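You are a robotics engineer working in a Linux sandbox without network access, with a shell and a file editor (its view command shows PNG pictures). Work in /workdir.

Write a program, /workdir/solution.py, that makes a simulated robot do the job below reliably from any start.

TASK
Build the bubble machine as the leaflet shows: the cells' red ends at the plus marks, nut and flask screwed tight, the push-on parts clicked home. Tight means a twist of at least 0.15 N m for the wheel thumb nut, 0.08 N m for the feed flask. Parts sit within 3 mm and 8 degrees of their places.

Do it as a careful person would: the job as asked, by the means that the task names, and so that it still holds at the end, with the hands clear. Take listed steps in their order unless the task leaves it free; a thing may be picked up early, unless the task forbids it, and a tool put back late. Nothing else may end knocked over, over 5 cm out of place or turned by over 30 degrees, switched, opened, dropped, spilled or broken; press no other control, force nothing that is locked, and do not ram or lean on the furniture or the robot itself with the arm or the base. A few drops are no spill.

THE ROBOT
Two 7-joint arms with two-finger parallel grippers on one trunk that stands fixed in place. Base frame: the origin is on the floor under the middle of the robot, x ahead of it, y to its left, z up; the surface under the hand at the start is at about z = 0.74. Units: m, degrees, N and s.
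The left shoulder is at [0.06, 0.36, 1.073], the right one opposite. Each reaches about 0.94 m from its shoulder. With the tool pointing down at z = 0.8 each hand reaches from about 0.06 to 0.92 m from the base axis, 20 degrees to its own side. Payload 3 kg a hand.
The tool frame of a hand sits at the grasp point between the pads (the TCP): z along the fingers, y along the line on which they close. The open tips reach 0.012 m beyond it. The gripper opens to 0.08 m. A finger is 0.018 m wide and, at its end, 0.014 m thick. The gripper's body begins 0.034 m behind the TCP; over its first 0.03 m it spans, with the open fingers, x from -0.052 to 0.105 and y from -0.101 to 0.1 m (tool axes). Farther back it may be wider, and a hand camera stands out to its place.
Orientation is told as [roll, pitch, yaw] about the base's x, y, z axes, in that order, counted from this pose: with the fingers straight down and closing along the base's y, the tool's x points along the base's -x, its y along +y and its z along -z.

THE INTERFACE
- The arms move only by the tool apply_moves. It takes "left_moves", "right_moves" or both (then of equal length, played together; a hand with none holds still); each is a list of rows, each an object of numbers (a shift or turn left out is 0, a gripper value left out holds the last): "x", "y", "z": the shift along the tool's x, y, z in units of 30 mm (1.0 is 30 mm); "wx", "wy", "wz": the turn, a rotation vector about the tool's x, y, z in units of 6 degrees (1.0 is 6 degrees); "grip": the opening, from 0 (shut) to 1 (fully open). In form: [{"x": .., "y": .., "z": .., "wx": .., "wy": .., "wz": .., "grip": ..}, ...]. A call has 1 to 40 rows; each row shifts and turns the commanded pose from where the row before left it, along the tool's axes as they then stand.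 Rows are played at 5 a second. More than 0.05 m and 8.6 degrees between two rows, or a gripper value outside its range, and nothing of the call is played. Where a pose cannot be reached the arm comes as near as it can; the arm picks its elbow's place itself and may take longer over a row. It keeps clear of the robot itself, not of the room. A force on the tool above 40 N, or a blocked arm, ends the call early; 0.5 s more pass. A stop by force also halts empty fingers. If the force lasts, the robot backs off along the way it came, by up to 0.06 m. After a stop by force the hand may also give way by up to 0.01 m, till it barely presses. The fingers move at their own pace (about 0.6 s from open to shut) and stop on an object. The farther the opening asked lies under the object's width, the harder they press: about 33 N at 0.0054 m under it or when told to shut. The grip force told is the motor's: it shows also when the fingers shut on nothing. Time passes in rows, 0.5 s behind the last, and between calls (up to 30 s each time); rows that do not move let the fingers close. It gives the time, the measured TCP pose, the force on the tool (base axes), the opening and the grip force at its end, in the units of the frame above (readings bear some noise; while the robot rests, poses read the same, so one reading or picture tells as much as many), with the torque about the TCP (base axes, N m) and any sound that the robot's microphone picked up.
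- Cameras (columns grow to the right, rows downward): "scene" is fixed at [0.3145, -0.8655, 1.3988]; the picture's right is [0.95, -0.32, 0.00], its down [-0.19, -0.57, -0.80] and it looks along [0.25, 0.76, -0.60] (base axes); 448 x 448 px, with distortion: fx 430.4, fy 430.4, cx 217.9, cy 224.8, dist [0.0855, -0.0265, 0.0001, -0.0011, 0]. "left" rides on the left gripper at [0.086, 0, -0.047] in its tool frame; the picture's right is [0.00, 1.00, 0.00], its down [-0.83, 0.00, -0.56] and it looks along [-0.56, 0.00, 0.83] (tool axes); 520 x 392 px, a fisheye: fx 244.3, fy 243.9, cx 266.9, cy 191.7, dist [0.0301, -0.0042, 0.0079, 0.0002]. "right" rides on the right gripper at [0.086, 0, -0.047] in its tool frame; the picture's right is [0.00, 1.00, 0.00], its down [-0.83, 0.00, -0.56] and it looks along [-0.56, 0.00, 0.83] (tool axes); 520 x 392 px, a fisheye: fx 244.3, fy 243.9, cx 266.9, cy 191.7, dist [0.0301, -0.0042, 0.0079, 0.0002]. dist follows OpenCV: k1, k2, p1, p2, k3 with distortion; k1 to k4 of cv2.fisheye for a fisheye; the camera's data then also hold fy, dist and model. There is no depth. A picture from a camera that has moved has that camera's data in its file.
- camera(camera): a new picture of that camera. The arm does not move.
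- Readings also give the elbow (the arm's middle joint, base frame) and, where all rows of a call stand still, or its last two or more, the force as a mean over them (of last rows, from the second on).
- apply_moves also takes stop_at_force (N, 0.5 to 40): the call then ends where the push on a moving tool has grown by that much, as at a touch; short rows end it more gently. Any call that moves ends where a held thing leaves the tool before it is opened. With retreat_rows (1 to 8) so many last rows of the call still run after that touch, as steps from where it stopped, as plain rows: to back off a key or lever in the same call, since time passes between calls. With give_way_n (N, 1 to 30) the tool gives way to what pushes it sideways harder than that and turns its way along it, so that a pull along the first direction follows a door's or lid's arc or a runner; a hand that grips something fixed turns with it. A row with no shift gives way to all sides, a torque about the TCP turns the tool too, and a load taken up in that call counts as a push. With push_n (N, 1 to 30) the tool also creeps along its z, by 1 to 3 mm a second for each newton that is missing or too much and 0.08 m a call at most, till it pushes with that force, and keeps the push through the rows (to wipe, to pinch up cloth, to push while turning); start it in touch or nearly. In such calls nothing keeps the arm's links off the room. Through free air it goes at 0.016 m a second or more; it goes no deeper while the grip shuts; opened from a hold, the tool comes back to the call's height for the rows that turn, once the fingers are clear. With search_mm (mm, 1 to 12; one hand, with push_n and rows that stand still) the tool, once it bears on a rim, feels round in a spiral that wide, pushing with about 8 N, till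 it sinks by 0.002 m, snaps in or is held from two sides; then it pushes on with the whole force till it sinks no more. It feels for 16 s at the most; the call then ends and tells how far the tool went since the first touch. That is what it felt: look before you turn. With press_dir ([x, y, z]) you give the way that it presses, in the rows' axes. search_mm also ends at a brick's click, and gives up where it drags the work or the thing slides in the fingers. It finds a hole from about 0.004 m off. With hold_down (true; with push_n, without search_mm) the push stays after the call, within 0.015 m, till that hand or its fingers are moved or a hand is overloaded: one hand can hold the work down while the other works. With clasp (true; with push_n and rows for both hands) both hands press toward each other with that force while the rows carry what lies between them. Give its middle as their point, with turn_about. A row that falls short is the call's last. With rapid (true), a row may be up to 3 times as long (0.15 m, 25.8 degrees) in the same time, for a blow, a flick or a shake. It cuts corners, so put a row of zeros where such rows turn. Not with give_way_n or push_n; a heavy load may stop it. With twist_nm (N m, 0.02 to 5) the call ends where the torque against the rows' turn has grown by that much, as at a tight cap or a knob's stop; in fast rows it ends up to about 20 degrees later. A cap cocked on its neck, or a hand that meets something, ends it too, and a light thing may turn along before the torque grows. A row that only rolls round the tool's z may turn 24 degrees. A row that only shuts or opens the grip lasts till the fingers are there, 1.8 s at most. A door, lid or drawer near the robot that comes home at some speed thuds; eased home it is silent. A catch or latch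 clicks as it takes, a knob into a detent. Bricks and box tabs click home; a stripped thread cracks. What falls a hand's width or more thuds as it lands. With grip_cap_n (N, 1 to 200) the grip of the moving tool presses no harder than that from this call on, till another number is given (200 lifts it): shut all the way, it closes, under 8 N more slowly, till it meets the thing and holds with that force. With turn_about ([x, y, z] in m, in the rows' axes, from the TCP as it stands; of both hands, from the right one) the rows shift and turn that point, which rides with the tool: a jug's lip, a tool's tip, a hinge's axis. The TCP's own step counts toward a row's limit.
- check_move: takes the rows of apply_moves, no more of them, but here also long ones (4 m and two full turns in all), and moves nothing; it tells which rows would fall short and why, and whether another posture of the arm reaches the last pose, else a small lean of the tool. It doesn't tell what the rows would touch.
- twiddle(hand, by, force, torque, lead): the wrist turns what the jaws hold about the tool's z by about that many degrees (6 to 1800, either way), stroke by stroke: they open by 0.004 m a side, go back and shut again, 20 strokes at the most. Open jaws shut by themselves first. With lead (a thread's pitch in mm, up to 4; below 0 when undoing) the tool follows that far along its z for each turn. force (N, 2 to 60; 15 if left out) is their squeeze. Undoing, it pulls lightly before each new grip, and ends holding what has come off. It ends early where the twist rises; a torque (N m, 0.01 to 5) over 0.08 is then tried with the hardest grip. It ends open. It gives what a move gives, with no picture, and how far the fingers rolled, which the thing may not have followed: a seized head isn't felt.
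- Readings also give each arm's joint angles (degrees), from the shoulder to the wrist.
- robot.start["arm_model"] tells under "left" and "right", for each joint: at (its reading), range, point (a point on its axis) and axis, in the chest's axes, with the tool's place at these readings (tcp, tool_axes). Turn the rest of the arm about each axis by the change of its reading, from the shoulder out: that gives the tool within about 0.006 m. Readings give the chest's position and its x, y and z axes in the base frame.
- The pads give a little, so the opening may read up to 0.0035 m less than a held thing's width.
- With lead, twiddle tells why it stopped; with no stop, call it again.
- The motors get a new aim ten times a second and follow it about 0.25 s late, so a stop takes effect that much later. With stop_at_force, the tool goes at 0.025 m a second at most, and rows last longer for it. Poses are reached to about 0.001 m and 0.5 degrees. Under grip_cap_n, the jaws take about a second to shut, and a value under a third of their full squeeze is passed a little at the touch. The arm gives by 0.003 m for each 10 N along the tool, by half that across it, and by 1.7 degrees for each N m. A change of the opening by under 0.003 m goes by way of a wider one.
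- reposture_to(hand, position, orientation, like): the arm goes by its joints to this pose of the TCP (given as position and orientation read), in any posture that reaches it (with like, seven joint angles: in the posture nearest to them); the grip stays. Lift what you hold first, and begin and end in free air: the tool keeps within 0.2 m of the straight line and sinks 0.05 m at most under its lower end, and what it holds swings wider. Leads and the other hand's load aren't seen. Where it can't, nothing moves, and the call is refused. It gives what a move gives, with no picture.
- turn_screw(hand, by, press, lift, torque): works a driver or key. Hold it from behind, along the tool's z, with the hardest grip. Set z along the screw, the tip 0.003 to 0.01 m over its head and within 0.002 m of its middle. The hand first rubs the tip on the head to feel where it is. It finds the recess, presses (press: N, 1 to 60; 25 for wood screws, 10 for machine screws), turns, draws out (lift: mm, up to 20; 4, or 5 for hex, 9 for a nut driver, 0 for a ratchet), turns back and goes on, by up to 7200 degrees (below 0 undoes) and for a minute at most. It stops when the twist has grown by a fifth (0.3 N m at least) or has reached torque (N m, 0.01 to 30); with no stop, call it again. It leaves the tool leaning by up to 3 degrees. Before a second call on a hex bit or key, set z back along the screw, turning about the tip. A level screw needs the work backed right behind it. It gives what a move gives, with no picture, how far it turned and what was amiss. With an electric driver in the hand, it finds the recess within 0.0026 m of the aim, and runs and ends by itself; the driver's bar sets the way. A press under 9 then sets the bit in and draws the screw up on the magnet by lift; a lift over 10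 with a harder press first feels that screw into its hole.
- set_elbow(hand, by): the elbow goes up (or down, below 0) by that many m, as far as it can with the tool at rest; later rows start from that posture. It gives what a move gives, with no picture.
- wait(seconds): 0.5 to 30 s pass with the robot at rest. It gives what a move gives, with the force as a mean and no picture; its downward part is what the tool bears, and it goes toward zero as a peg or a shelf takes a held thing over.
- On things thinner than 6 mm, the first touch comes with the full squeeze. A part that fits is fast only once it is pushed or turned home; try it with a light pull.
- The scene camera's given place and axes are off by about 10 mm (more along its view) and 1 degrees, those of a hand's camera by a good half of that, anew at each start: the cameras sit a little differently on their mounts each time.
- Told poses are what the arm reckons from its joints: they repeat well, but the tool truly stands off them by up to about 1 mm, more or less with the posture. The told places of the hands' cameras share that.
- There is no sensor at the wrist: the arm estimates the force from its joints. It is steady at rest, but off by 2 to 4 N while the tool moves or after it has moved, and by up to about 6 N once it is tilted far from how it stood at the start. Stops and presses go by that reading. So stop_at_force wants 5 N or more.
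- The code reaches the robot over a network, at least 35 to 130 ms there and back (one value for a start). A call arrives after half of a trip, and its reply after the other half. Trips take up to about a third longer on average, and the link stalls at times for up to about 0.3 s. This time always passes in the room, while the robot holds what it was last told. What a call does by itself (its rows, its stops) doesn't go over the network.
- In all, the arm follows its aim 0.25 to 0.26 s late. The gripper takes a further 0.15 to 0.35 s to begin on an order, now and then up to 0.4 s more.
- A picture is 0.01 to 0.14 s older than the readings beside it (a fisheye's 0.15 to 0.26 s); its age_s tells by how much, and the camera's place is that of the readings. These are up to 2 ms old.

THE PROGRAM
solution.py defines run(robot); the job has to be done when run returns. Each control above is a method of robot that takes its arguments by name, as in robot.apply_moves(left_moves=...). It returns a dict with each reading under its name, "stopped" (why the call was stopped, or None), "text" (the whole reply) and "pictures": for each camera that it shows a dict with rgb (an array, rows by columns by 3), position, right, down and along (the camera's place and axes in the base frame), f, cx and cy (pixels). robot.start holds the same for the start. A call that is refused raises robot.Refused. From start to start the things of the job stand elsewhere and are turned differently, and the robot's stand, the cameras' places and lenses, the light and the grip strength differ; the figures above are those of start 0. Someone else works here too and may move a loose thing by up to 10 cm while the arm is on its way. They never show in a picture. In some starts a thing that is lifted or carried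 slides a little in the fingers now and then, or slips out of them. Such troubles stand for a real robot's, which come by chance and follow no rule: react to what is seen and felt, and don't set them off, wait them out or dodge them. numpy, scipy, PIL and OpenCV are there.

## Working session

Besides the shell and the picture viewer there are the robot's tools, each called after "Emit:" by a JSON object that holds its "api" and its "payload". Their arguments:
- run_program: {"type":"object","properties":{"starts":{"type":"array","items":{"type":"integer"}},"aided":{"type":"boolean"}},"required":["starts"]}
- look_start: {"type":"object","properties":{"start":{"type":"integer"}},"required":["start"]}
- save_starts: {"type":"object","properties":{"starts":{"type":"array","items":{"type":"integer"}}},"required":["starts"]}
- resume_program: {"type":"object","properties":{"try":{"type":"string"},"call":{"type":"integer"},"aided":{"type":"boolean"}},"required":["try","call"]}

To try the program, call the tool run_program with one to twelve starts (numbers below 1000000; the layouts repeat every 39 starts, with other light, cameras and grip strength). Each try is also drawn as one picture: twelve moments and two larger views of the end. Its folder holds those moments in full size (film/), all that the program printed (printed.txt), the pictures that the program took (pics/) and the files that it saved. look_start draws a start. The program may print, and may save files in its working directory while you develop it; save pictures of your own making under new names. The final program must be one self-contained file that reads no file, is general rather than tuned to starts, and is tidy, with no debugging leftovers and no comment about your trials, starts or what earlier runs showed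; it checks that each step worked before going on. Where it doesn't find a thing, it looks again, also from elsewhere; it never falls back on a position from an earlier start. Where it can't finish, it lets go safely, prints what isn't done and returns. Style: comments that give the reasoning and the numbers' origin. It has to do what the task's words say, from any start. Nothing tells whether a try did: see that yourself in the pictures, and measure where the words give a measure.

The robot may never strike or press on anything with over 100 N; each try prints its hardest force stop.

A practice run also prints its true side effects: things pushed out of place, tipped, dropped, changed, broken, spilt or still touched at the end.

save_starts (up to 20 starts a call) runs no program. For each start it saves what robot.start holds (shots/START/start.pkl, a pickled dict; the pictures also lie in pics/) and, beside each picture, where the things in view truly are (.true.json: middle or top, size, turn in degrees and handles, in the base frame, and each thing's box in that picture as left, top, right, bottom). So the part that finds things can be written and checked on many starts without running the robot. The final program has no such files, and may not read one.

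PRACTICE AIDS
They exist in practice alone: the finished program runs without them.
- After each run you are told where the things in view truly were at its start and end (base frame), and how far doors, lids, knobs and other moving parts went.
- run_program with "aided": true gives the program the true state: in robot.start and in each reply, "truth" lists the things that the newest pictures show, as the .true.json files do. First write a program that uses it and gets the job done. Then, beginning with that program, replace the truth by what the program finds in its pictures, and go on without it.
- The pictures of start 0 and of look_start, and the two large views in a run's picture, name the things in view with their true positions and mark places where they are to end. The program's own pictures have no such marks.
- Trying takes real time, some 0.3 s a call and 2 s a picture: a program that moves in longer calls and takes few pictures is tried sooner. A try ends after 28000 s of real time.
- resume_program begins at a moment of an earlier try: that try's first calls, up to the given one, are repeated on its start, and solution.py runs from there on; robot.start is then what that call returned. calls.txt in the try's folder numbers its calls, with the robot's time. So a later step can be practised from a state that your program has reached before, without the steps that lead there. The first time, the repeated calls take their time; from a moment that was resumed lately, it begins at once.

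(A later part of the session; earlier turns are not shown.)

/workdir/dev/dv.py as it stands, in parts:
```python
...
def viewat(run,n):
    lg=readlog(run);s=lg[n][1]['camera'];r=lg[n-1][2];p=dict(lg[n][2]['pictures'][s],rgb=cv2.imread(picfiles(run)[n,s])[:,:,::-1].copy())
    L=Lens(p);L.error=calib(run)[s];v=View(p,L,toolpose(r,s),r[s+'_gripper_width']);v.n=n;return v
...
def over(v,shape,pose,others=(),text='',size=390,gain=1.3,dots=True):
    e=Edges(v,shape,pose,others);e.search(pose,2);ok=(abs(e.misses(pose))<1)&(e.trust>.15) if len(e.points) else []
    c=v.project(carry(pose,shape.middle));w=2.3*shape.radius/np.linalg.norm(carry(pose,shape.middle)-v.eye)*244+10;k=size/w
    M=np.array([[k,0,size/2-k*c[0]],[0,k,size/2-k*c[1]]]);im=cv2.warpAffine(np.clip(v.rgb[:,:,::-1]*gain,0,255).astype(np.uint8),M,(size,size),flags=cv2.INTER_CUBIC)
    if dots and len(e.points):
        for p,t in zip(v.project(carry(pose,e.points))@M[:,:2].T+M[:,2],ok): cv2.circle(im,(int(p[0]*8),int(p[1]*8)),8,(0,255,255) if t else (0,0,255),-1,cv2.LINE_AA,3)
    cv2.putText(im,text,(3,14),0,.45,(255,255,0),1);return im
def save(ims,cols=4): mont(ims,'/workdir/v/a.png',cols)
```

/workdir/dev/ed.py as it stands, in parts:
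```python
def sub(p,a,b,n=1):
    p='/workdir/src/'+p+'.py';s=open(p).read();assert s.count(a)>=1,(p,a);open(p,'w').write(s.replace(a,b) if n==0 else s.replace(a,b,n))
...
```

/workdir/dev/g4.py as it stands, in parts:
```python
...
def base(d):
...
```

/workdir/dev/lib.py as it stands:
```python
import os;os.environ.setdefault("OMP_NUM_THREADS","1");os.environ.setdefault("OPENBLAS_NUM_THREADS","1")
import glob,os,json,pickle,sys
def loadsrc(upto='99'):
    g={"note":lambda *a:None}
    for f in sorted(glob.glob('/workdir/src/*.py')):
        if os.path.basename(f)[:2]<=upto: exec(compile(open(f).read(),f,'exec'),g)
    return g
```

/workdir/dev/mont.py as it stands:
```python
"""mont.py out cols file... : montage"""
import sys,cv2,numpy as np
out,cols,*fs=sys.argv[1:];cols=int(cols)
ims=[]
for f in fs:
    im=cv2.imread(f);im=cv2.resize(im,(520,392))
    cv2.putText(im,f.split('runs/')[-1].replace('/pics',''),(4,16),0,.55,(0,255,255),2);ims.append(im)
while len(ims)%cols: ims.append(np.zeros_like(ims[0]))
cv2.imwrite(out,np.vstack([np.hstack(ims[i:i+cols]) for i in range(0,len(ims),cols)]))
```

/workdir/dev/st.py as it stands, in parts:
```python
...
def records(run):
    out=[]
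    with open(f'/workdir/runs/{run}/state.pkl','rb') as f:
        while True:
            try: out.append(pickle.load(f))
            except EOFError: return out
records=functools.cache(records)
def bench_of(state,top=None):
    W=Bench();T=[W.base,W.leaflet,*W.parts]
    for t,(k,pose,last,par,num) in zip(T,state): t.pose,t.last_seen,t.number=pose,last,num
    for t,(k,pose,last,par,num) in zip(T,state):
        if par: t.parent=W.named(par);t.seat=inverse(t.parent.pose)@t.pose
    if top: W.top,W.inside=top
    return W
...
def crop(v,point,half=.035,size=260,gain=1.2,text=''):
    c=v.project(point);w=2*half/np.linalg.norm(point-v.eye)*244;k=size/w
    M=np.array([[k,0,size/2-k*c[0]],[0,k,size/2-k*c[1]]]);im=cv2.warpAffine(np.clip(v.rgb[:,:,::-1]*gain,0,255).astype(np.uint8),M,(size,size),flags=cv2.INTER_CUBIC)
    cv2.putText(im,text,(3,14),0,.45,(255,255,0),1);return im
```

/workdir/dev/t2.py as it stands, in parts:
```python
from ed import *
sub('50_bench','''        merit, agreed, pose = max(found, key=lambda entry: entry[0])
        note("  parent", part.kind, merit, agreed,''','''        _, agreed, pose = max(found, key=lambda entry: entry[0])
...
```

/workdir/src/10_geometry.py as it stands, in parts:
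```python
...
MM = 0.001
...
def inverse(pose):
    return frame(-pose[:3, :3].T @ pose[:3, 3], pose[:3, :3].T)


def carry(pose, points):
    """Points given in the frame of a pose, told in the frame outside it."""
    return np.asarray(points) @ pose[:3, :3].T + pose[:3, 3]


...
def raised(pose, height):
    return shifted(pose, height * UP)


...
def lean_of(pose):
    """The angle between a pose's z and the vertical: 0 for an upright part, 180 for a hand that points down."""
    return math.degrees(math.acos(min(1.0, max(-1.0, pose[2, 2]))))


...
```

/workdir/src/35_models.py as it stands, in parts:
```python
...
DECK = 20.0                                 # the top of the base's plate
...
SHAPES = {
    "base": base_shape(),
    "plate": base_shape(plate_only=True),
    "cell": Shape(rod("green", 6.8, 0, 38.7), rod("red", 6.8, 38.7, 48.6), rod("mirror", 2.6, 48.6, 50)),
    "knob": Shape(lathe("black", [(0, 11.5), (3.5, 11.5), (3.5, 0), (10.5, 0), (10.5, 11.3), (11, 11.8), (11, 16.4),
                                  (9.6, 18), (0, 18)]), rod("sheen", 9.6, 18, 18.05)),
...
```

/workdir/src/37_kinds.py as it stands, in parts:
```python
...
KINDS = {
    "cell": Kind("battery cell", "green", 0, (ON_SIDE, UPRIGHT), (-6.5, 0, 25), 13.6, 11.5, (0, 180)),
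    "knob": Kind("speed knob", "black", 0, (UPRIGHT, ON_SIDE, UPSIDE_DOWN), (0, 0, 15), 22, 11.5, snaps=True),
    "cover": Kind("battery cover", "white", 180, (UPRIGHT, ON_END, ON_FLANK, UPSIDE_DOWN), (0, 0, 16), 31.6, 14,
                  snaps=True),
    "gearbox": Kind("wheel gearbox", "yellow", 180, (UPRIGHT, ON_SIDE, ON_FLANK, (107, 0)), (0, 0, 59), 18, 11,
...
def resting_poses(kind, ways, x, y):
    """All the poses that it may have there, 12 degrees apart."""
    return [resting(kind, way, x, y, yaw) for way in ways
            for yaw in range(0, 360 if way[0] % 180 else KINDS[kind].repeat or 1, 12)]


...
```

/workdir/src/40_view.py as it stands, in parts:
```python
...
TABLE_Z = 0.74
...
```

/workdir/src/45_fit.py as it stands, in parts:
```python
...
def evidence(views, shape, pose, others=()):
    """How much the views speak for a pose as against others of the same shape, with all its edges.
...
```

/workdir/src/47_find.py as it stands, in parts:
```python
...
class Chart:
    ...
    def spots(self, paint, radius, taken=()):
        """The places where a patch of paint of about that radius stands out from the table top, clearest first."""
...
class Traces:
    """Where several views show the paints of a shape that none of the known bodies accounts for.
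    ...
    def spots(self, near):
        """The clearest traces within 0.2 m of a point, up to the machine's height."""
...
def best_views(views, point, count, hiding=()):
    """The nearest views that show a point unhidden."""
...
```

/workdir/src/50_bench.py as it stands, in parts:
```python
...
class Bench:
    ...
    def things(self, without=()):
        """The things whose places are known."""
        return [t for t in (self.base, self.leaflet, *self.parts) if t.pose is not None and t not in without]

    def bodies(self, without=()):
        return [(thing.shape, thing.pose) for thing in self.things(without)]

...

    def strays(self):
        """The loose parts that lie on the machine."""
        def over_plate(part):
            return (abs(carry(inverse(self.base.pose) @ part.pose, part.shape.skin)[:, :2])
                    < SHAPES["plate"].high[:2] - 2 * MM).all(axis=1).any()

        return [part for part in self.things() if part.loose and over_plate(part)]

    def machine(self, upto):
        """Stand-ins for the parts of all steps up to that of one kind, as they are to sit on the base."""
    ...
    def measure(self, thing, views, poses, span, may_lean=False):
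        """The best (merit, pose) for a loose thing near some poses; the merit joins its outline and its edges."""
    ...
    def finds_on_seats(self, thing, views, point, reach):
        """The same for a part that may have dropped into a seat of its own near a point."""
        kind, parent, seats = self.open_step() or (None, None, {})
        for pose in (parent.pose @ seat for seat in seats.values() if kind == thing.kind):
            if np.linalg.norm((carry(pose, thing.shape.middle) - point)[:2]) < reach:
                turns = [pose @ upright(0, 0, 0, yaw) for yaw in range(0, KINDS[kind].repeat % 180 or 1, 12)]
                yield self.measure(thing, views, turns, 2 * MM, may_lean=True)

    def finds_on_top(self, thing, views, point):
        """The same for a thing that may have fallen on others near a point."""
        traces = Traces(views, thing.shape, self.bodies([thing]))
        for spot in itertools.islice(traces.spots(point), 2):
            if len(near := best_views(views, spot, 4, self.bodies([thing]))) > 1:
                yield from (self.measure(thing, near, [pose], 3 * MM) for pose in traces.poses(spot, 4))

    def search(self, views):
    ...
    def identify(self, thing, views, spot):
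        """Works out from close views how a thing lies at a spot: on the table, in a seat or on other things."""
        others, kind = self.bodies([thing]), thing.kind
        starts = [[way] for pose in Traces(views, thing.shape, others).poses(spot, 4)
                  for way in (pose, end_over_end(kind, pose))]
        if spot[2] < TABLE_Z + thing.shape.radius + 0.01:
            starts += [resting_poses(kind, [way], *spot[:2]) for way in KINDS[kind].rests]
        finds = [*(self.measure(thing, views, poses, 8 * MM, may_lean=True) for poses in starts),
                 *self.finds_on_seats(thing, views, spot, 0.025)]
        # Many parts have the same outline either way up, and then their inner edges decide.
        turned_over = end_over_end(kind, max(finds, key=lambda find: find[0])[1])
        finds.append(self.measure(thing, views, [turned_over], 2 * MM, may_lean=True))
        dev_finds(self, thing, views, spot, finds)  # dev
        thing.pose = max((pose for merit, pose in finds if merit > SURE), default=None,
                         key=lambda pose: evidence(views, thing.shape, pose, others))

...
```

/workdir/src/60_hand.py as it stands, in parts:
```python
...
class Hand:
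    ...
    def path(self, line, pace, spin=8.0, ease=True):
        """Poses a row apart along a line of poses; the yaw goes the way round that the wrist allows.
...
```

```bash
cd /workdir; cat src/47_find*; ls dev; cat dev/dv.py; cat dev/s1.py; cat dev/ed.py
```

```text
# ---------------------------------------------------------------- finding

class Chart:
    """The table from above at some height over it, as several views show it together."""

    STEP = 5 * MM

    def __init__(self, views, height, hiding=(), middle=(0.6, 0.0), reach=0.75):
        self.tones, self.weights, self.layers = [], [], {}
        for view in views:
            patch = Patch(view, np.array([*middle, TABLE_Z + height]), int(reach / self.STEP), self.STEP, hiding)
            self.points = patch.points
            self.tones.append(patch.tones)
            # A view counts by the number of its pixels that fall on a cell.
            weight = (patch.seen & np.isinf(patch.depth)) / np.linalg.norm(self.points - view.eye, axis=-1) ** 3
            self.weights.append(weight.astype(np.float32))

    def layer(self, paint):
        """How much each cell looks like a paint."""
        if paint not in self.layers:
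            total = sum(weight * likeness(tones, paint) for tones, weight in zip(self.tones, self.weights))
            self.layers[paint] = (total / (sum(self.weights) + 1e-3)).astype(np.float32)
        return self.layers[paint]

    def spots(self, paint, radius, taken=()):
        """The places where a patch of paint of about that radius stands out from the table top, clearest first."""
        own, cells = self.layer(paint).copy(), radius / self.STEP
        # The points of things already found are wiped out, so that they aren't found twice.
        for i, j in np.round((np.reshape(taken, (-1, 3)) - self.points[0, 0])[:, :2] / self.STEP).astype(int):
            own[max(i - 1, 0):max(i + 2, 0), max(j - 1, 0):max(j + 2, 0)] = 0
        merit = cv2.GaussianBlur(own, (0, 0), 0.4 * cells) - cv2.GaussianBlur(own, (0, 0), 1.2 * cells)
        merit *= cv2.GaussianBlur(self.layer("table"), (0, 0), 2 * cells) > 0.15
        while merit.max() > 0.02:
            i, j = np.unravel_index(merit.argmax(), merit.shape)
            yield self.points[i, j]
            cv2.circle(merit, (int(j), int(i)), int(cells + 1), 0, -1)


class Traces:
    """Where several views show the paints of a shape that none of the known bodies accounts for.

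    This finds a dropped part that lies any way and at any height, as on the machine.
    """

    def __init__(self, views, shape, bodies):
        self.shape, self.maps, paints = shape, [], set(shape.paints) - {"mirror"}
        for view in views:
            size = view.rgb.shape[1::-1]
            pixels = np.stack(np.meshgrid(*(np.arange(0.5, side, 2) for side in size)), axis=-1)
            depth, _, colour, _ = cast_scene([view.gripper, *bodies], view.eye, view.rays(pixels).reshape(-1, 3))
            known = np.any([(colour == PAINTS[paint][:3]).all(axis=1) for paint in paints], axis=0)
            known, depth = (cv2.resize(values.reshape(pixels.shape[:2]).astype(np.float32), size,
                                       interpolation=cv2.INTER_NEAREST) for values in (known, depth))
            own = cv2.dilate(np.max([likeness(view.tones, paint) for paint in paints], axis=0), np.ones((3, 3)))
            self.maps.append((view, own * (2 - cv2.dilate(known, np.ones((5, 5)))) - 1, depth))

    def cube(self, middle, cells, step):
        """Points on a grid, and how much the views speak for (1) or against (-1) the shape being at each."""
        points = middle + step * np.stack(np.meshgrid(*(np.arange(-n, n + 1) for n in cells), indexing="ij"), axis=-1)
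        votes, voters = 0, 0
        for view, vote, depth in self.maps:
            pixels = view.project(points)
            seen = view.shows(pixels)
            columns, rows = np.moveaxis(np.round(pixels * seen[..., None]).astype(int), -1, 0)
            seen &= depth[rows, columns] > np.linalg.norm(points - view.eye, axis=-1) - MM
            votes, voters = votes + seen * vote[rows, columns], voters + seen
        # What no view sees is most likely inside something else.
        return points, np.where(voters, votes / np.maximum(voters, 2), -0.5)

    def spots(self, near):
        """The clearest traces within 0.2 m of a point, up to the machine's height."""
        points, votes = self.cube(np.array([*near[:2], TABLE_Z + 0.08]), (40, 40, 16), 5 * MM)
        merit = gaussian_filter(np.maximum(votes, 0) ** 3, 1.0)
        while merit.max() > 0.02:
            spot = points[np.unravel_index(merit.argmax(), merit.shape)]
            yield spot
            merit[np.linalg.norm(points - spot, axis=-1) < 0.03 + self.shape.radius] = 0

    def poses(self, spot, count=6, tries=1500):
        """The best few distinct poses for the shape to lie within the trace at a spot, by random climbing."""
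        shape, random, step = self.shape, np.random.default_rng(0), self.shape.radius / 15
        points, votes = self.cube(spot, (32, 32, 32), step)
        skin = shape.skin[random.choice(len(shape.skin), 80)] - shape.middle
        field, odds = gaussian_filter(votes, 0.7), np.maximum(votes, 0.01).ravel() ** 6

        def rate(middles, turns):
            cells = (middles[:, None] + skin @ turns.as_matrix().transpose(0, 2, 1) - points[0, 0, 0]) / step
            return field[tuple(np.moveaxis(np.clip(np.round(cells).astype(int), 0, 64), -1, 0))].mean(axis=1)

        turns = Rotation.from_quat(random.normal(size=(tries, 4)))
        middles = (points.reshape(-1, 3)[random.choice(len(odds), tries, p=odds / odds.sum())]
                   - turns.apply(skin[random.integers(len(skin), size=tries)]))
        scores = rate(middles, turns)
        for spread in np.geomspace(0.5, 0.03, 90):
            new_middles = middles + 0.4 * spread * shape.radius * random.normal(size=(tries, 3))
            new_turns = Rotation.from_rotvec(spread * random.normal(size=(tries, 3))) * turns
            new_scores = rate(new_middles, new_turns)
            better = new_scores > scores
            middles[better], scores[better] = new_middles[better], new_scores[better]
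            turns = Rotation.from_quat(np.where(better[:, None], new_turns.as_quat(), turns.as_quat()))
        axes = turns.as_matrix()
        for _ in range(count):
            best = scores.argmax()
            yield frame(middles[best], axes[best]) @ frame(-shape.middle)
            alike = axes[:, :, 2] @ axes[best, :, 2] > 0.9
            scores[alike & (np.linalg.norm(middles - middles[best], axis=1) < 0.25 * shape.radius)] = -1


def best_views(views, point, count, hiding=()):
    """The nearest views that show a point unhidden."""
    def shows(view):
        depth = cast_scene([view.gripper, *hiding], view.eye, unit(point - view.eye)[None])[0][0]
        return view.shows(view.project(point), 12) and depth > np.linalg.norm(point - view.eye) - 15 * MM

    return [view for view in sorted(views, key=lambda v: np.linalg.norm(v.eye - point)) if shows(view)][:count]


def find_leaflet(views, base):
    """The leaflet's pose, from its foot: a line as long as the sheet, with table before it and paper behind it.

    Only a line up to 0.42 m behind the base counts: farther off the sheet is in nobody's way, and the table ends there.
    """
    chart = Chart(views, 0, middle=base[:2, 3], reach=0.55)
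    size, length = len(chart.points), int(0.435 / chart.STEP)
    out = chart.points[..., :2] - base[:2, 3]
    near = (out[..., 0] > 0.08) & (np.linalg.norm(out, axis=-1) < 0.42)
    found = []
    for yaw in range(-40, 41, 2):
        warp = cv2.getRotationMatrix2D((size // 2, size // 2), -yaw, 1)
        paper, table = (cv2.warpAffine(chart.layer(paint), warp, (size, size)) for paint in ("white", "table"))
        foot = np.roll(paper, -1, axis=0) * np.roll(table, 1, axis=0)
        merit = near * (2 * cv2.blur(foot, (length, 1)) - 1.5 * cv2.blur(foot, (length * 3 // 2, 1)))
        cell = np.unravel_index(merit.argmax(), merit.shape)
        at = chart.points[size // 2, size // 2] + turn("z", yaw) @ [*(np.array(cell) - size // 2), 0] * chart.STEP
        found.append((merit[cell], upright(*at, yaw - 90)))
    merit, pose = max(found, key=lambda entry: entry[0])
    return pose if merit > 0.2 else None


def find_plate(views):
    """The rough pose of the base's plate, which leaves open which end is which."""
    shape, found = SHAPES["plate"], []
    for spot in itertools.islice(Chart(views, DECK * MM).spots("purple", 0.11), 2):
        near = best_views(views, spot, 2)
        if near:
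            pose = match(near, shape, [upright(*spot[:2], TABLE_Z, yaw) for yaw in range(0, 180, 6)], 0.05)[1]
            found.append(match(near, shape, [pose @ upright(0, 0, 0, yaw) for yaw in range(-4, 5)], 0.015))
    score, pose = max(found, key=lambda entry: entry[0], default=(0, None))
    return pose if score > 0.5 else None


def right_way_round(views, pose):
    """Of the two ways that the base may stand on its plate's outline, the one whose post and sockets are seen."""
    return max((pose, pose @ upright(0, 0, 0, 180)), key=lambda way: evidence(views, SHAPES["base"], way))


def fingertip_edges(view):
    """The two sharp edges of each finger's pad: its tip, and the line along its white backing."""
    def sharp(points):
        outward = (abs(points[:, 1]) - view.opening / 2) / MM
        return (points[:, 0] > 8.9 * MM) & (points[:, 2] > -4 * MM) & (outward > 1.3) & (outward < 10)

    return Edges(view, fingertip_shape(view.opening / MM), view.tool, only=sharp)


def calibrate(views, shape, pose, reaches):
    """Finds how a camera truly sits on its hand from views of the base. Returns the base's pose and the agreement.

    The told mount may be off by 15 mm and a degree, which makes views from several sides disagree about the base.
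    Once it is within a few pixels, the fingertips pin it down where it matters most: at the TCP.
    """
    lens = views[0].lens
    stiffness = 1 / np.array([0.02, 0.02, 0.001, 0.2, 0.01, 0.01, 0.01, 0.015, 0.015, 0.015])

    def moved(step):
        return pose @ nudge(np.r_[step[:3], 0, 0, step[3]])

    def misses(step):
        return np.concatenate([edge.misses(moved(step) if edge in edges else edge.view.tool,
                                           edge.view.pose @ nudge(step[4:])) for edge in edges + tips])

    for turn_number, reach in enumerate(reaches):
        if turn_number % 3 == 0:
            edges = [Edges(view, shape, pose) for view in views]
            tips = [fingertip_edges(view) for view in views if reach <= 4]
        for edge in edges + tips:
            edge.search(pose if edge in edges else edge.view.tool, reach)
        offset = np.r_[0, 0, pose[2, 3] - TABLE_Z, 0, twist_of(lens.error)]
        # The views' own places are off by a quarter of a mm, so their many edges count as a tenth as many.
        trust = np.concatenate([edge.trust * (0.1 if edge in edges else 0.5) for edge in edges + tips])
        step = robust_step(*slopes(misses, 10), trust, reach, stiffness, offset)
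        pose, lens.error = moved(step), lens.error @ nudge(step[4:])
    return pose, agreement(edges, pose)
L004r.pkl
L004r2.pkl
a5.py
a6.py
a7.py
a8.py
a8b.py
a9.py
based.pkl
build.py
cache_005_start16.pkl
cache_005_start23.pkl
cache_005_start3.pkl
cache_005_start33.pkl
cache_005_start8.pkl
cache_005_start9.pkl
cal4.pkl
cal5.py
cam.py
drops.py
dv.py
e1.py
ed.py
f1.py
f2.py
f3.py
f4.py
f5.py
f6.py
fits.py
found5.pkl
g1.py
g2.py
g3.py
g4.py
gym.py
h1.py
hull.py
ins.py
jd.py
jt.py
k1.py
k2.py
k3.py
k4.py
k5.py
lay_005_start16.pkl
lay_005_start23.pkl
lay_005_start3.pkl
lay_005_start33.pkl
lay_005_start8.pkl
lay_005_start9.pkl
lib.py
lint.py
logs.py
m1.py
m2.py
m5.py
meas.py
mont.py
moved.py
n.sh
old
p1.py
p2.py
p3.py
p4.py
p5.py
parts5.pkl
pick.py
pm.py
pv.py
q1.npy
q1.py
q2.py
q3.py
rec.py
reg.py
replay.py
s1.py
s2.py
s3.py
show.py
slips.py
src_007
src_009
src_010
src_011
src_013
st.py
t1.py
t2.py
t3.py
t4.py
x_probe.py
x_search.py
x_tangle.py
"""views and truth from a run's log, with today's source"""
from lib import *
import re,functools
globals().update(G:=loadsrc())
from replay import readlog as _rl,picfiles
from mont import mont
cv2.setNumThreads(1)
readlog=functools.cache(_rl)
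@functools.cache
def calib(run):
    out={}
    for l in open(f'/workdir/runs/{run}/notes.txt'):
        if 'calibrated' in l:
            w=l.split();v=[float(x) for x in re.findall(r'-?\d+\.\d+',l)];out[w[2]]=nudge(np.array(v[5:11])*MM);out['base']=upright(v[1]*MM,v[2]*MM,TABLE_Z,v[4])
    return out
def toolpose(r,s): return frame(r[s+'_position'],Rotation.from_euler('xyz',r[s+'_orientation'],degrees=True).as_matrix()@HAND_DOWN)
@functools.lru_cache(60)
def viewat(run,n):
    lg=readlog(run);s=lg[n][1]['camera'];r=lg[n-1][2];p=dict(lg[n][2]['pictures'][s],rgb=cv2.imread(picfiles(run)[n,s])[:,:,::-1].copy())
    L=Lens(p);L.error=calib(run)[s];v=View(p,L,toolpose(r,s),r[s+'_gripper_width']);v.n=n;return v
def cams(run,a=0,b=10**9): return [n for n,l in enumerate(readlog(run)) if a<=n<=b and l[0]=='camera' and l[1]['camera']!='scene']
def truth(run,n,name): return [t for t in readlog(run)[n][2].get('truth',[]) if name in t['name'] and 'rack' not in t['name'] and 'stand' not in t['name']]
def over(v,shape,pose,others=(),text='',size=390,gain=1.3,dots=True):
    e=Edges(v,shape,pose,others);e.search(pose,2);ok=(abs(e.misses(pose))<1)&(e.trust>.15) if len(e.points) else []
    c=v.project(carry(pose,shape.middle));w=2.3*shape.radius/np.linalg.norm(carry(pose,shape.middle)-v.eye)*244+10;k=size/w
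    M=np.array([[k,0,size/2-k*c[0]],[0,k,size/2-k*c[1]]]);im=cv2.warpAffine(np.clip(v.rgb[:,:,::-1]*gain,0,255).astype(np.uint8),M,(size,size),flags=cv2.INTER_CUBIC)
    if dots and len(e.points):
        for p,t in zip(v.project(carry(pose,e.points))@M[:,:2].T+M[:,2],ok): cv2.circle(im,(int(p[0]*8),int(p[1]*8)),8,(0,255,255) if t else (0,0,255),-1,cv2.LINE_AA,3)
    cv2.putText(im,text,(3,14),0,.45,(255,255,0),1);return im
def save(ims,cols=4): mont(ims,'/workdir/v/a.png',cols)
from dv import *
import time,sys
G['note']=lambda *a:print('  ',*[np.round(x,2) if not isinstance(x,str) else x for x in a]) if 'search' not in a[0] or VERB else 0
G['dev_finds']=lambda *a:None
VERB=0
def surveyed(run):
    n=int([l for l in open(f'/workdir/runs/{run}/notes.txt') if 'search' in l][0].split()[0])
    V=[viewat(run,k) for k in cams(run,0,n)];W=Bench();W.base.pose=calib(run)['base'];W.leaflet.pose=find_leaflet(V,W.base.pose);W.chart_top(V);t=time.time();W.search(V)
    T={}
    for k in [0]+cams(run,0,n):
        for t_ in readlog(run)[k][2].get('truth',[]): T[t_['name'],tuple(np.round(t_['centre'][:2],2))]=t_
    out=[]
    for p in W.parts:
        ts=[t_ for (nm,_),t_ in T.items() if nm==KINDS[p.kind].name]
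        if p.pose is None:
            if ts or p.loose: out.append((p.kind,'doubt' if p.last_seen is not None else 'MISSING'))
            elif p.last_seen is not None: out.append((p.kind,'false doubt'))
        else:
            d=min([np.linalg.norm((np.array(t_['centre'])-p.middle)[:2]) for t_ in ts],default=9)/MM
            if 3<d<8000: out.append((p.kind,round(d,1)))
    print(run,'%.0fs'%(time.time()-t),out);return W
if __name__=='__main__':
    for r in sys.argv[1:]: surveyed(r)
def sub(p,a,b,n=1):
    p='/workdir/src/'+p+'.py';s=open(p).read();assert s.count(a)>=1,(p,a);open(p,'w').write(s.replace(a,b) if n==0 else s.replace(a,b,n))
def between(p,a,b,new):
    p='/workdir/src/'+p+'.py';s=open(p).read();i=s.index(a);j=s.index(b,i) if b else len(s);open(p,'w').write(s[:i]+new+s[j:])
```

```bash
cd /workdir/dev; grep -l "identify\|state.pkl" *.py; cat st.py; cat lib.py | head -30; ls ../runs | sed 's/_start.*//' | uniq -c; ls ../runs/*/state.pkl | sed 's/_start.*//' | uniq -c
```

```text
k2.py
k4.py
k5.py
rec.py
s2.py
st.py
from dv import *
def records(run):
    out=[]
    with open(f'/workdir/runs/{run}/state.pkl','rb') as f:
        while True:
            try: out.append(pickle.load(f))
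            except EOFError: return out
records=functools.cache(records)
def bench_of(state,top=None):
    W=Bench();T=[W.base,W.leaflet,*W.parts]
    for t,(k,pose,last,par,num) in zip(T,state): t.pose,t.last_seen,t.number=pose,last,num
    for t,(k,pose,last,par,num) in zip(T,state):
        if par: t.parent=W.named(par);t.seat=inverse(t.parent.pose)@t.pose
    if top: W.top,W.inside=top
    return W
def hands():
    H=[Hand.__new__(Hand) for _ in 'rl'];H[0].side,H[1].side='right','left';return H
def crop(v,point,half=.035,size=260,gain=1.2,text=''):
    c=v.project(point);w=2*half/np.linalg.norm(point-v.eye)*244;k=size/w
    M=np.array([[k,0,size/2-k*c[0]],[0,k,size/2-k*c[1]]]);im=cv2.warpAffine(np.clip(v.rgb[:,:,::-1]*gain,0,255).astype(np.uint8),M,(size,size),flags=cv2.INTER_CUBIC)
    cv2.putText(im,text,(3,14),0,.45,(255,255,0),1);return im
import os;os.environ.setdefault("OMP_NUM_THREADS","1");os.environ.setdefault("OPENBLAS_NUM_THREADS","1")
import glob,os,json,pickle,sys
def loadsrc(upto='99'):
    g={"note":lambda *a:None}
    for f in sorted(glob.glob('/workdir/src/*.py')):
        if os.path.basename(f)[:2]<=upto: exec(compile(open(f).read(),f,'exec'),g)
    return g
      1 003
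      1 004
      6 005
      1 006
      2 007
      1 008
      4 009
      8 010
     12 011
      1 012
     12 013
     12 014
     12 015
     12 ../runs/011
     12 ../runs/013
     12 ../runs/014
     12 ../runs/015
```

```bash
cd /workdir/dev; cat k4.py; echo ------; cat k5.py; echo -----; cat s2.py; for r in ../runs/011_* ../runs/015_*; do echo $r $(grep -c "  truth" $r/notes.txt); done
```

```text
from st import *
import time
G['note']=lambda *a:print('  ',*[np.round(x,2) if not isinstance(x,str) else x for x in a])
G['dev_finds']=lambda b,t,V,s,F:print('    finds',[(round(m,2),round(lean_of(p))) for m,p in F])
ims=[]
for r in sys.argv[2:]:
    run='011_start'+r;kind=sys.argv[1];N=[l for l in open(f'/workdir/runs/{run}/notes.txt')]
    i=[k for k,l in enumerate(N) if 'GYM '+kind in l][0];a=int([l for l in N[i:] if 'locate '+kind in l][0].split()[0])
    b=int([l for l in N[i:] if 'RESULT' in l][0].split()[0])
    rec=min(records(run),key=lambda x:abs(x[1]-a))[2];W=bench_of(rec['state']);t=W.named(kind);t.pose=None
    C=cams(run,0,a)[-2:];V=[viewat(run,k) for k in C];T=truth(run,C[-1],kind)+truth(run,C[0],kind)
    if not T: print(run,'no truth');continue
    c=np.array(T[0]['centre']);print(run,C,c,T[0]['tilt']);s=W.locate(t,V,c+(.02,.01,0))
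    A=best_views([viewat(run,k) for k in cams(run,C[0],b)],c,3,W.bodies());print('   dist',[round(np.linalg.norm(v.eye-c),2) for v in A])
    W.identify(t,A,c)
    for v in (V+A)[:3]: ims.append(crop(v,c,text=r) if t.pose is None else over(v,t.shape,t.pose,W.bodies([t]),r,size=260))
save(ims,6)
------
from st import *
# the motor's merit in every hover / close view, upright
for run in sys.argv[1:]:
    R=[x for x in records(run) if x[0]=='identify' and x[2]['state'][x[2]['index']+2][0]=='motor']
    for _,n,rec in R:
        W=bench_of(rec['state']);t=W.parts[rec['index']];V=[viewat(run,k) for k in rec['views']];O=W.bodies([t]);out=[]
        for way in (UPRIGHT,ON_SIDE):
            P=resting_poses('motor',[way],*rec['spot'][:2]);sc=match(V,t.shape,P,.008,O)[0];m,p=W.measure(t,V,P,.008,True);out.append(f'{lean_of(p):3.0f} sc {sc:.2f} m {m:.2f} ev {evidence(V,t.shape,p,O):4.0f}')
        T=rec['truth'];print(run,n,T and (round(np.linalg.norm(T['centre']-rec['spot'])/MM),T['tilt']),*out,sep=' | ')
-----
from s1 import *
run='010_start1';W=surveyed(run)
def mount(upto):
    for g in W.machine(upto):
        p=next(p for p in W.parts if p.kind==g.kind and p.loose);k,par,seats=W.open_step();p.parent,p.number=par,min(seats);W.place(p,g.pose)
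mount('motor')
C=cams(run,236,262);print(C);V=[viewat(run,n) for n in C];fan=W.named('fan');fan.lose(np.array([.508,.11,.85]))
t=time.time();s=W.locate(fan,V[:2],fan.last_seen);print(s,time.time()-t)
t=time.time();W.identify(fan,V[:3],s);print(fan.pose,time.time()-t)
t=time.time();print(W.locate(W.named('nut'),V),time.time()-t)
F=Fitter.__new__(Fitter);F.bench=W;H=Hand.__new__(Hand);H.side='left';H.part=None;H.aim=tool_pose((.4,.5,1.06),0)
for part in (None,W.named('duct')):
    H.part=part;H.hold=inverse(tool_pose((0,0,.05),0));
    if part: H.aim=tool_pose((.4,.3,.82),0)
    t=time.time();L=F.route(H,tool_pose((.55,-.3,.85),-60));print(time.time()-t,np.array([p[2,3] for p in L]).round(3));P=H.path([H.aim,*L],STEADY);print(len(P),max(gap(a,b)[0] for a,b in zip(P,P[1:])),max(gap(a,b)[1] for a,b in zip(P,P[1:])))
../runs/011_start10 12
../runs/011_start12 12
../runs/011_start13 7
../runs/011_start15 11
../runs/011_start17 15
../runs/011_start19 9
../runs/011_start2 8
../runs/011_start22 9
../runs/011_start24 9
../runs/011_start27 8
../runs/011_start5 6
../runs/011_start7 12
../runs/015_start101 10
../runs/015_start102 8
../runs/015_start103 30
../runs/015_start104 45
../runs/015_start105 6
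../runs/015_start106 3
../runs/015_start109 1
../runs/015_start110 11
../runs/015_start112 9
../runs/015_start93 14
../runs/015_start97 4
../runs/015_start98 9
```

```bash
cd /workdir/dev; cat > u1.py <<'EOF'
# list the recorded identify calls whose true part lay over the plate
from st import *
for run in sorted(os.path.basename(r) for r in glob.glob('/workdir/runs/01[15]_*')):
    for what,n,rec in records(run):
        if what!='identify' or rec['truth'] is None: continue
        W=bench_of(rec['state']);t=W.parts[rec['index']];T=rec['truth']
        loc=carry(inverse(W.base.pose),T['centre'])/MM
        d=np.linalg.norm(T['centre']-rec['spot'])/MM
        if abs(loc[0])<140 and abs(loc[1])<80 and d<60:
            V=[viewat(run,k) for k in rec['views']];O=W.bodies([t])
            F=[(evidence(V,t.shape,p,O),m,p) for m,p in rec['finds'] if m>.55]
            b=max(F,key=lambda f:f[0],default=None)
            print(run,n,t.kind,'truth',loc.round(),T['tilt'],'spot off',round(d),'|',None if b is None else (round(b[0]),round(b[1],2),round(np.linalg.norm(carry(b[2],t.shape.middle)-T['centre'])/MM,1),round(lean_of(b[2]))))
EOF
timeout 550 python u1.py
```

```text
Traceback (most recent call last):
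  File "/workdir/dev/u1.py", line 2, in <module>
    from st import *
  File "/workdir/dev/st.py", line 1, in <module>
    from dv import *
  File "/workdir/dev/dv.py", line 6, in <module>
    from mont import mont
  File "/workdir/dev/mont.py", line 3, in <module>
    out,cols,*fs=sys.argv[1:];cols=int(cols)
    ^^^^^^^^^^^^
ValueError: not enough values to unpack (expected at least 2, got 0)
```

```bash
cd /workdir/dev; cat > mont.py <<'EOF'
"""mont.py out cols file... : montage"""
import sys,cv2,numpy as np
def mont(ims,out,cols):
    h=max(i.shape[0] for i in ims);w=max(i.shape[1] for i in ims)
    ims=[np.pad(i,((0,h-i.shape[0]),(0,w-i.shape[1]),(0,0))) for i in ims]
    while len(ims)%cols: ims.append(np.zeros_like(ims[0]))
    cv2.imwrite(out,np.vstack([np.hstack(ims[i:i+cols]) for i in range(0,len(ims),cols)]))
if __name__=='__main__':
    out,cols,*fs=sys.argv[1:];ims=[]
    for f in fs:
        im=cv2.imread(f);im=cv2.resize(im,(520,392))
        cv2.putText(im,f.split('runs/')[-1].replace('/pics',''),(4,16),0,.55,(0,255,255),2);ims.append(im)
    mont(ims,out,int(cols))
EOF
timeout 570 python u1.py
```

```text
011_start10 436 wand truth [-50. -12.  30.] 13 spot off 0 | (399, 0.74, np.float64(0.4), 13)
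011_start17 511 wand truth [ 31. -21.  32.] 25 spot off 2 | (424, 0.79, np.float64(1.5), 25)
011_start19 303 dish truth [-49. -11.  36.] 8 spot off 2 | (-22, 0.56, np.float64(2.8), 15)
011_start19 468 wand truth [-78.  34.  38.] 0 spot off 1 | (454, 0.71, np.float64(0.5), 0)
011_start2 378 wand truth [-1. 57. 26.] 0 spot off 1 | (456, 0.62, np.float64(1.3), 0)
011_start22 520 wand truth [ 35. -47.  35.] 15 spot off 1 | (454, 0.73, np.float64(0.9), 15)
011_start24 459 wick truth [26. 46. 34.] 90 spot off 0 | (166, 0.86, np.float64(1.5), 90)
011_start27 294 motor truth [  1. -16.  39.] 0 spot off 1 | (93, 0.61, np.float64(2.0), 0)
011_start5 271 wick truth [  6. -12.  33.] 90 spot off 2 | (179, 0.92, np.float64(2.1), 90)
011_start5 468 cell truth [-44. -41.  27.] 106 spot off 2 | (156, 0.75, np.float64(1.9), 90)
011_start7 532 wand truth [ 74. -27.  29.] 6 spot off 0 | (444, 0.68, np.float64(0.8), 7)
015_start101 583 wand truth [14. 77. 88.] 4 spot off 1 | (195, 0.72, np.float64(1.2), 0)
015_start101 685 wand truth [-37. -28.  88.] 4 spot off 1 | (182, 0.85, np.float64(1.2), 0)
015_start102 444 wand truth [-68.  25.  88.] 4 spot off 1 | (63, 0.74, np.float64(1.3), 0)
015_start103 363 wand truth [-71.  23.  91.] 12 spot off 1 | (343, 0.75, np.float64(0.6), 12)
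015_start103 434 wand truth [-44.  72.  89.] 4 spot off 1 | (144, 0.84, np.float64(0.8), 0)
015_start103 1320 nut truth [19. 24. 47.] 47 spot off 17 | (34, 0.58, np.float64(13.5), 133)
015_start103 1350 nut truth [18. 25. 47.] 47 spot off 10 | None
015_start104 89 cell truth [-43. -43.  27.] 135 spot off 1 | (164, 0.81, np.float64(1.1), 90)
015_start104 489 dish truth [ 81. -26.  36.] 7 spot off 4 | (81, 0.62, np.float64(3.9), 173)
015_start104 794 wand truth [47. 26. 85.] 5 spot off 1 | (117, 0.71, np.float64(0.7), 0)
015_start104 899 wand truth [-39. -20.  45.] 36 spot off 14 | (284, 0.82, np.float64(0.4), 35)
015_start104 924 wand truth [-39. -20.  45.] 36 spot off 11 | (278, 0.8, np.float64(0.2), 35)
015_start104 1007 wand truth [-74. -14.  33.] 90 spot off 12 | (174, 0.69, np.float64(0.2), 90)
015_start104 1109 wand truth [-28. -18.  56.] 19 spot off 19 | (131, 0.67, np.float64(23.2), 90)
015_start104 1285 wand truth [-40. -28.  57.] 18 spot off 8 | (251, 0.6, np.float64(1.1), 18)
015_start104 1363 wand truth [-28. -15.  57.] 19 spot off 15 | (298, 0.71, np.float64(22.6), 16)
015_start104 1442 wand truth [-42. -30.  56.] 16 spot off 5 | (310, 0.67, np.float64(0.5), 17)
015_start104 1521 wand truth [-28. -16.  57.] 19 spot off 12 | (282, 0.62, np.float64(19.4), 16)
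015_start104 1712 wand truth [-28. -16.  57.] 19 spot off 10 | (290, 0.61, np.float64(19.3), 16)
015_start104 1741 wand truth [-41. -31.  56.] 16 spot off 14 | (284, 0.69, np.float64(0.9), 16)
015_start104 1821 wand truth [-42. -28.  56.] 17 spot off 12 | (294, 0.68, np.float64(0.2), 17)
015_start104 1901 wand truth [-28. -16.  57.] 19 spot off 11 | (319, 0.72, np.float64(20.5), 16)
015_start105 88 cell truth [ 23. -43.  26.] 0 spot off 0 | (144, 0.66, np.float64(0.4), 90)
015_start105 376 hub truth [-11.  26.  87.] 0 spot off 1 | (523, 0.86, np.float64(0.6), 0)
015_start105 501 wand truth [47. 22. 88.] 4 spot off 0 | (191, 0.71, np.float64(0.8), 0)
015_start109 172 cover truth [-12. -44.  31.] 0 spot off 0 | (414, 0.89, np.float64(0.6), 0)
015_start110 131 cell truth [-21.  -8.  26.] 156 spot off 6 | (200, 0.78, np.float64(0.8), 90)
015_start110 426 gearbox truth [-132.   27.   64.] 0 spot off 22 | None
015_start110 446 gearbox truth [-132.   27.   64.] 0 spot off 50 | None
015_start110 475 gearbox truth [-132.   27.   64.] 0 spot off 53 | None
015_start110 525 gearbox truth [-132.   27.   64.] 0 spot off 46 | None
015_start110 558 gearbox truth [-132.   27.   64.] 0 spot off 54 | None
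015_start112 127 knob truth [-110.  -40.   29.] 0 spot off 1 | (226, 0.69, np.float64(0.3), 0)
015_start112 303 motor truth [-87.  25.  39.] 0 spot off 1 | (67, 0.71, np.float64(0.9), 0)
015_start112 458 wick truth [63. 24. 50.] 0 spot off 1 | (155, 0.76, np.float64(0.6), 0)
015_start112 569 wand truth [105. -25.  27.] 0 spot off 1 | (398, 0.63, np.float64(0.6), 0)
015_start93 84 cell truth [ 25. -43.  33.] 18 spot off 1 | (201, 0.57, np.float64(0.7), 76)
015_start93 201 knob truth [-13. -16.  29.] 180 spot off 1 | None
015_start93 752 hub truth [-12.  25.  87.] 0 spot off 0 | (499, 0.87, np.float64(0.3), 0)
015_start97 385 hub truth [-13.  24.  87.] 0 spot off 1 | (457, 0.9, np.float64(1.0), 0)
015_start98 186 knob truth [-110.  -43.   30.] 0 spot off 1 | (221, 0.7, np.float64(0.7), 0)
015_start98 290 gearbox truth [-138.   38.   28.] 76 spot off 7 | (231, 0.77, np.float64(0.7), 76)
015_start98 482 hub truth [-12.  24.  87.] 0 spot off 1 | (412, 0.89, np.float64(1.0), 0)
015_start98 563 wand truth [-38.  77.  89.] 4 spot off 1 | (163, 0.65, np.float64(0.9), 0)
```

```bash
cd /workdir/dev; cp -r ../src src_015; cat ../src/40_view.py | sed -n 95,182p; cat > e2.py <<'EOF'
from ed import *
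# --- rests on the plate
sub('50_bench','''    def strays(self):
        """The loose parts that lie on the machine."""
        def over_plate(part):
            return (abs(carry(inverse(self.base.pose) @ part.pose, part.shape.skin)[:, :2])
                    < SHAPES["plate"].high[:2] - 2 * MM).all(axis=1).any()

        return [part for part in self.things() if part.loose and over_plate(part)]
''','''    def over_plate(self, points, margin):
        """Whether any of some points is over the base's plate, with that widened by a margin."""
        local = carry(inverse(self.base.pose), np.reshape(points, (-1, 3)))
        return (abs(local[:, :2]) < SHAPES["plate"].high[:2] + margin).all(axis=1).any()

    def strays(self):
        """The loose parts that lie on the machine."""
        return [part for part in self.things()
                if part.loose and self.over_plate(carry(part.pose, part.shape.skin), -2 * MM)]
''')
sub('50_bench','''    def finds_on_top(self, thing, views, point):
        """The same for a thing that may have fallen on others near a point."""
        traces = Traces(views, thing.shape, self.bodies([thing]))
        for spot in itertools.islice(traces.spots(point), 2):
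            if len(near := best_views(views, spot, 4, self.bodies([thing]))) > 1:
                yield from (self.measure(thing, near, [pose], 3 * MM) for pose in traces.poses(spot, 4))
''','''    def finds_on_plate(self, thing, views, spot):
        """The same for a part that may have come to rest on the base's plate, at about a spot."""
        if self.over_plate(spot, 0.02) and spot[2] < TABLE_Z + DECK * MM + 2 * thing.shape.radius:
            for way in KINDS[thing.kind].rests:
                poses = [raised(pose, DECK * MM) for pose in resting_poses(thing.kind, [way], *spot[:2])]
                yield self.measure(thing, views, poses, 8 * MM + 0.3 * thing.shape.radius)

    def finds_on_top(self, thing, views, point):
        """The same for a thing that may have fallen on others near a point."""
        traces = Traces(views, thing.shape, self.bodies([thing]))
        for spot in itertools.islice(traces.spots(point), 2):
            if len(near := best_views(views, spot, 4, self.bodies([thing]))) > 1:
                yield from (self.measure(thing, near, [pose], 3 * MM) for pose in traces.poses(spot, 4))
                yield from self.finds_on_plate(thing, near, spot)
''')
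sub('50_bench','''                 *self.finds_on_seats(thing, views, spot, 0.025)]''','''                 *self.finds_on_plate(thing, views, spot), *self.finds_on_seats(thing, views, spot, 0.025)]''')
EOF
python e2.py; cat > u2.py <<'EOF'
# rerun recorded identify calls
from st import *
import time
G['dev_finds']=lambda b,t,V,s,F:print('    finds',[(round(m,2),round(lean_of(p)),round(evidence(V,t.shape,p,b.bodies([t])))) for m,p in F if m>.3])
ims=[]
for a in sys.argv[1:]:
    run,k=a.split(':');rec=[r for w,n,r in records(run) if w=='identify' and n==int(k)][0]
    W=bench_of(rec['state']);t=W.parts[rec['index']];T=rec['truth'];V=[viewat(run,k) for k in rec['views']]
    t0=time.time();W.identify(t,V,rec['spot'])
    print(a,t.kind,T['tilt'],None if t.pose is None else (((t.middle-T['centre'])/MM).round(1),round(lean_of(t.pose))),'%.1fs'%(time.time()-t0))
    for v in V[:3]: ims.append(crop(v,T['centre'],1.2*t.shape.radius+.01,text=a) if t.pose is None else over(v,t.shape,t.pose,W.bodies([t]),a,size=260))
save(ims,6)
EOF
python u2.py 015_start93:201 015_start110:426 015_start110:446 015_start104:489 011_start19:303 015_start103:1320 011_start27:294 015_start93:84
```

```text
    miss += ((brightness - np.clip(brightness, level - darker, level + lighter)) / 0.15) ** 2
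    return (1 - likeness(tones, "table") if paint == "steel" else 1) / (1 + miss ** 2)


def cast_scene(bodies, eye, rays):
    """What rays meet among (shape, pose) bodies on the table: distance, body, colour and the face's normal."""
    with np.errstate(divide="ignore"):
        depth = np.where(rays[:, 2] < 0, (TABLE_Z - 3 * MM - eye[2]) / rays[:, 2], np.inf)
    owner, colour, normal = np.full(len(rays), -1), np.zeros((len(rays), 3)), np.tile(UP, (len(rays), 1))
    for index, (shape, pose) in enumerate(bodies):
        to = carry(pose, shape.middle) - eye
        reach = to @ to - shape.radius ** 2
        which = np.flatnonzero(rays @ to >= math.sqrt(reach)) if reach > 0 else np.arange(len(rays))
        if len(which):
            t, piece, n = shape.cast(pose, eye, rays[which])
            nearer = t < depth[which]
            which = which[nearer]
            depth[which], owner[which], normal[which] = t[nearer], index, n[nearer]
            colour[which] = np.array([PAINTS[p][:3] for p in shape.paints])[piece[nearer]]
    return depth, owner, colour, normal


def hue_first(log_colour):
    """Log colours with the brightness cut to a quarter, since shade changes it far more than the hue."""
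    return log_colour - 0.75 * log_colour.mean(axis=-1, keepdims=True)


class Edges:
    """The visible edges of one body in one view, and where the picture shows them."""

    def __init__(self, view, shape, pose, others=(), only=None):
        """With only, a test of points in the shape's frame, the shape is a piece of the gripper itself."""
        eye = view.eye
        points, ways = shape.edges(carry(inverse(pose), eye))
        if only:
            points, ways = points[only(points)], ways[only(points)]
        world = carry(pose, points)
        pixels = view.project(world)
        along = view.project(world + MM * ways @ pose[:3, :3].T) - pixels
        bodies = [(shape, pose), *([] if only else [view.gripper]), *others]
        distance = np.linalg.norm(world - eye, axis=1)
        seen = np.flatnonzero(view.shows(pixels) & (np.linalg.norm(along, axis=1) > 0.15))
        seen = seen[cast_scene(bodies, eye, unit(world[seen] - eye))[0] > distance[seen] - 0.3 * MM]
        across = unit(along[seen]) @ np.array([[0.0, 1.0], [-1.0, 0.0]])
        sides = [cast_scene(bodies, eye, view.rays(pixels[seen] + s * across)) for s in (-0.8, 0.8)]
        (depth_a, owner_a, colour_a, normal_a), (depth_b, owner_b, colour_b, normal_b) = sides
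        # Light comes mostly from above: upright faces are darker, and so is what lies deeper behind an edge.
        shade = 0.45 * (abs(normal_b[:, 2]) - abs(normal_a[:, 2]))
        self.plain = (colour_a == colour_b).all(axis=1)
        behind = np.clip((np.minimum(depth_a, 9) - np.minimum(depth_b, 9)) / (3 * MM), -1, 1)
        shade += np.where(self.plain & (abs(behind) == 1), 0.25 * behind, 0)
        expected = hue_first(colour_b - colour_a + shade[:, None])
        keep = (np.linalg.norm(expected, axis=1) > 0.06) & (owner_a != 1) & (owner_b != 1)
        self.view, self.points, self.pixels = view, points[seen][keep], pixels[seen][keep]
        self.across, self.expected, self.plain = across[keep], expected[keep], self.plain[keep]
        self.found, self.trust = self.pixels, np.zeros(len(self.pixels))

    def search(self, pose, reach):
        """Looks across each edge, up to reach pixels from where the pose puts it, for the expected step."""
        if not len(self.points):
            return
        pixels = self.view.project(carry(pose, self.points))
        steps = np.arange(-reach - 2, reach + 2.01, 0.5)
        line = pixels[:, None] + steps[:, None] * self.across[:, None]
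        along = self.across[:, None, ::-1] * (0.8, -0.8)
        profile = np.maximum(self.view.sample(np.stack([line - along, line, line + along], axis=2)).mean(axis=2), 0)
        slope = np.linalg.norm(profile[:, 2:] - profile[:, :-2], axis=2)[:, 2:-2]
        logs = hue_first(np.log(profile + 10))
        both, hue = (np.einsum("nsc,nc->ns", logs[:, 6:] - logs[:, :-6], step)
                     / np.maximum((step ** 2).sum(axis=1, keepdims=True), 0.06 ** 2)
                     for step in (self.expected, self.expected - self.expected.mean(axis=1, keepdims=True)))
        # Which of two like faces is the lighter depends on the lamps, and in the hand's shadow only the hue is left.
        agree = np.clip(1.6 * np.where(self.plain[:, None], abs(both), np.maximum(both, 0.8 * hue)), 0, 1)[:, 1:-1]
        left, middle, right = slope[:, :-2], slope[:, 1:-1], slope[:, 2:]
        steps = steps[4:-4]
        merit = (agree ** 2 * np.sqrt(middle) * ((middle >= left) & (middle > right))
                 * np.exp(-0.5 * (steps / reach) ** 2))
        best = np.arange(len(merit)), merit.argmax(axis=1)
        bend = np.minimum(left[best] - 2 * middle[best] + right[best], -1e-6)
        offset = steps[best[1]] + np.clip(0.25 * (left[best] - right[best]) / bend, -0.25, 0.25)
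        self.found = pixels + offset[:, None] * self.across
        self.trust = (agree[best] * np.clip(middle[best] / 12, 0, 1) * (merit[best] > 0)
                      * np.where(self.plain, 0.3 * (reach < 3), 1.0))

    def misses(self, pose, camera=None):
        """How many pixels each edge lies from the step found for it."""
        to_camera = inverse(self.view.pose if camera is None else camera) @ pose
        return ((self.view.lens.project(carry(to_camera, self.points)) - self.found) * self.across).sum(axis=1)
    finds [(0.5, 82, 49), (0.47, 95, 38), (0.43, 67, -19), (0.42, 115, -13), (0.35, 54, -48), (0.37, 140, -36), (0.41, 92, 1), (0.4, 91, -13), (0.62, 0, 67), (0.46, 94, 33), (0.56, 180, 134), (0.56, 180, 136)]
015_start93:201 knob 180 (array([ 0.1,  0.4, -0.7]), 180) 7.0s
    finds [(0.7, 0, 359), (0.3, 92, -170), (0.36, 96, -51)]
015_start110:426 gearbox 0 (array([0.1, 0.2, 0.7]), 0) 9.5s
    finds [(0.67, 0, 350), (0.37, 90, -123), (0.36, 96, -107)]
015_start110:446 gearbox 0 (array([ 0.4, -0. ,  0.7]), 0) 8.8s
    finds [(0.57, 161, 26), (0.52, 21, -48), (0.6, 8, -53), (0.62, 173, 75), (0.59, 164, 44), (0.61, 16, 55), (0.37, 112, -104), (0.36, 67, -132), (0.31, 0, -109), (0.46, 92, -45), (0.52, 180, -100), (0.59, 0, 9), (0.32, 90, -107), (0.64, 180, 66), (0.63, 0, -91)]
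015_start104:489 dish 7 (array([ 1.5,  1.3, -3.4]), 173) 8.2s
    finds [(0.54, 17, 64), (0.53, 164, 54), (0.42, 60, -80), (0.42, 120, -43), (0.43, 63, -69), (0.44, 120, -20), (0.59, 180, 26), (0.59, 0, 22), (0.41, 89, -81), (0.47, 180, -41), (0.49, 0, -34), (0.58, 173, 53), (0.58, 180, 27)]
011_start19:303 dish 8 (array([-0.1, -0. , -3. ]), 173) 8.8s
    finds [(0.3, 64, -47), (0.35, 101, -49), (0.33, 85, -47), (0.35, 0, -68), (0.5, 171, -11)]
015_start103:1320 nut 47 None 4.4s
    finds [(0.38, 141, -59), (0.35, 147, -89), (0.55, 180, 6), (0.38, 12, -29), (0.52, 180, -64), (0.34, 10, -41), (0.49, 0, -10), (0.35, 91, -96), (0.34, 9, -29)]
011_start27:294 motor 0 None 4.4s
    finds [(0.7, 75, 189), (0.53, 105, 76), (0.4, 46, -21), (0.37, 137, -10), (0.63, 75, 196), (0.57, 105, 96), (0.34, 105, -22), (0.55, 74, 129), (0.59, 76, 201), (0.57, 76, 206), (0.42, 104, 8)]
015_start93:84 cell 18 (array([ 0.6,  0.1, -0. ]), 76) 5.1s
```

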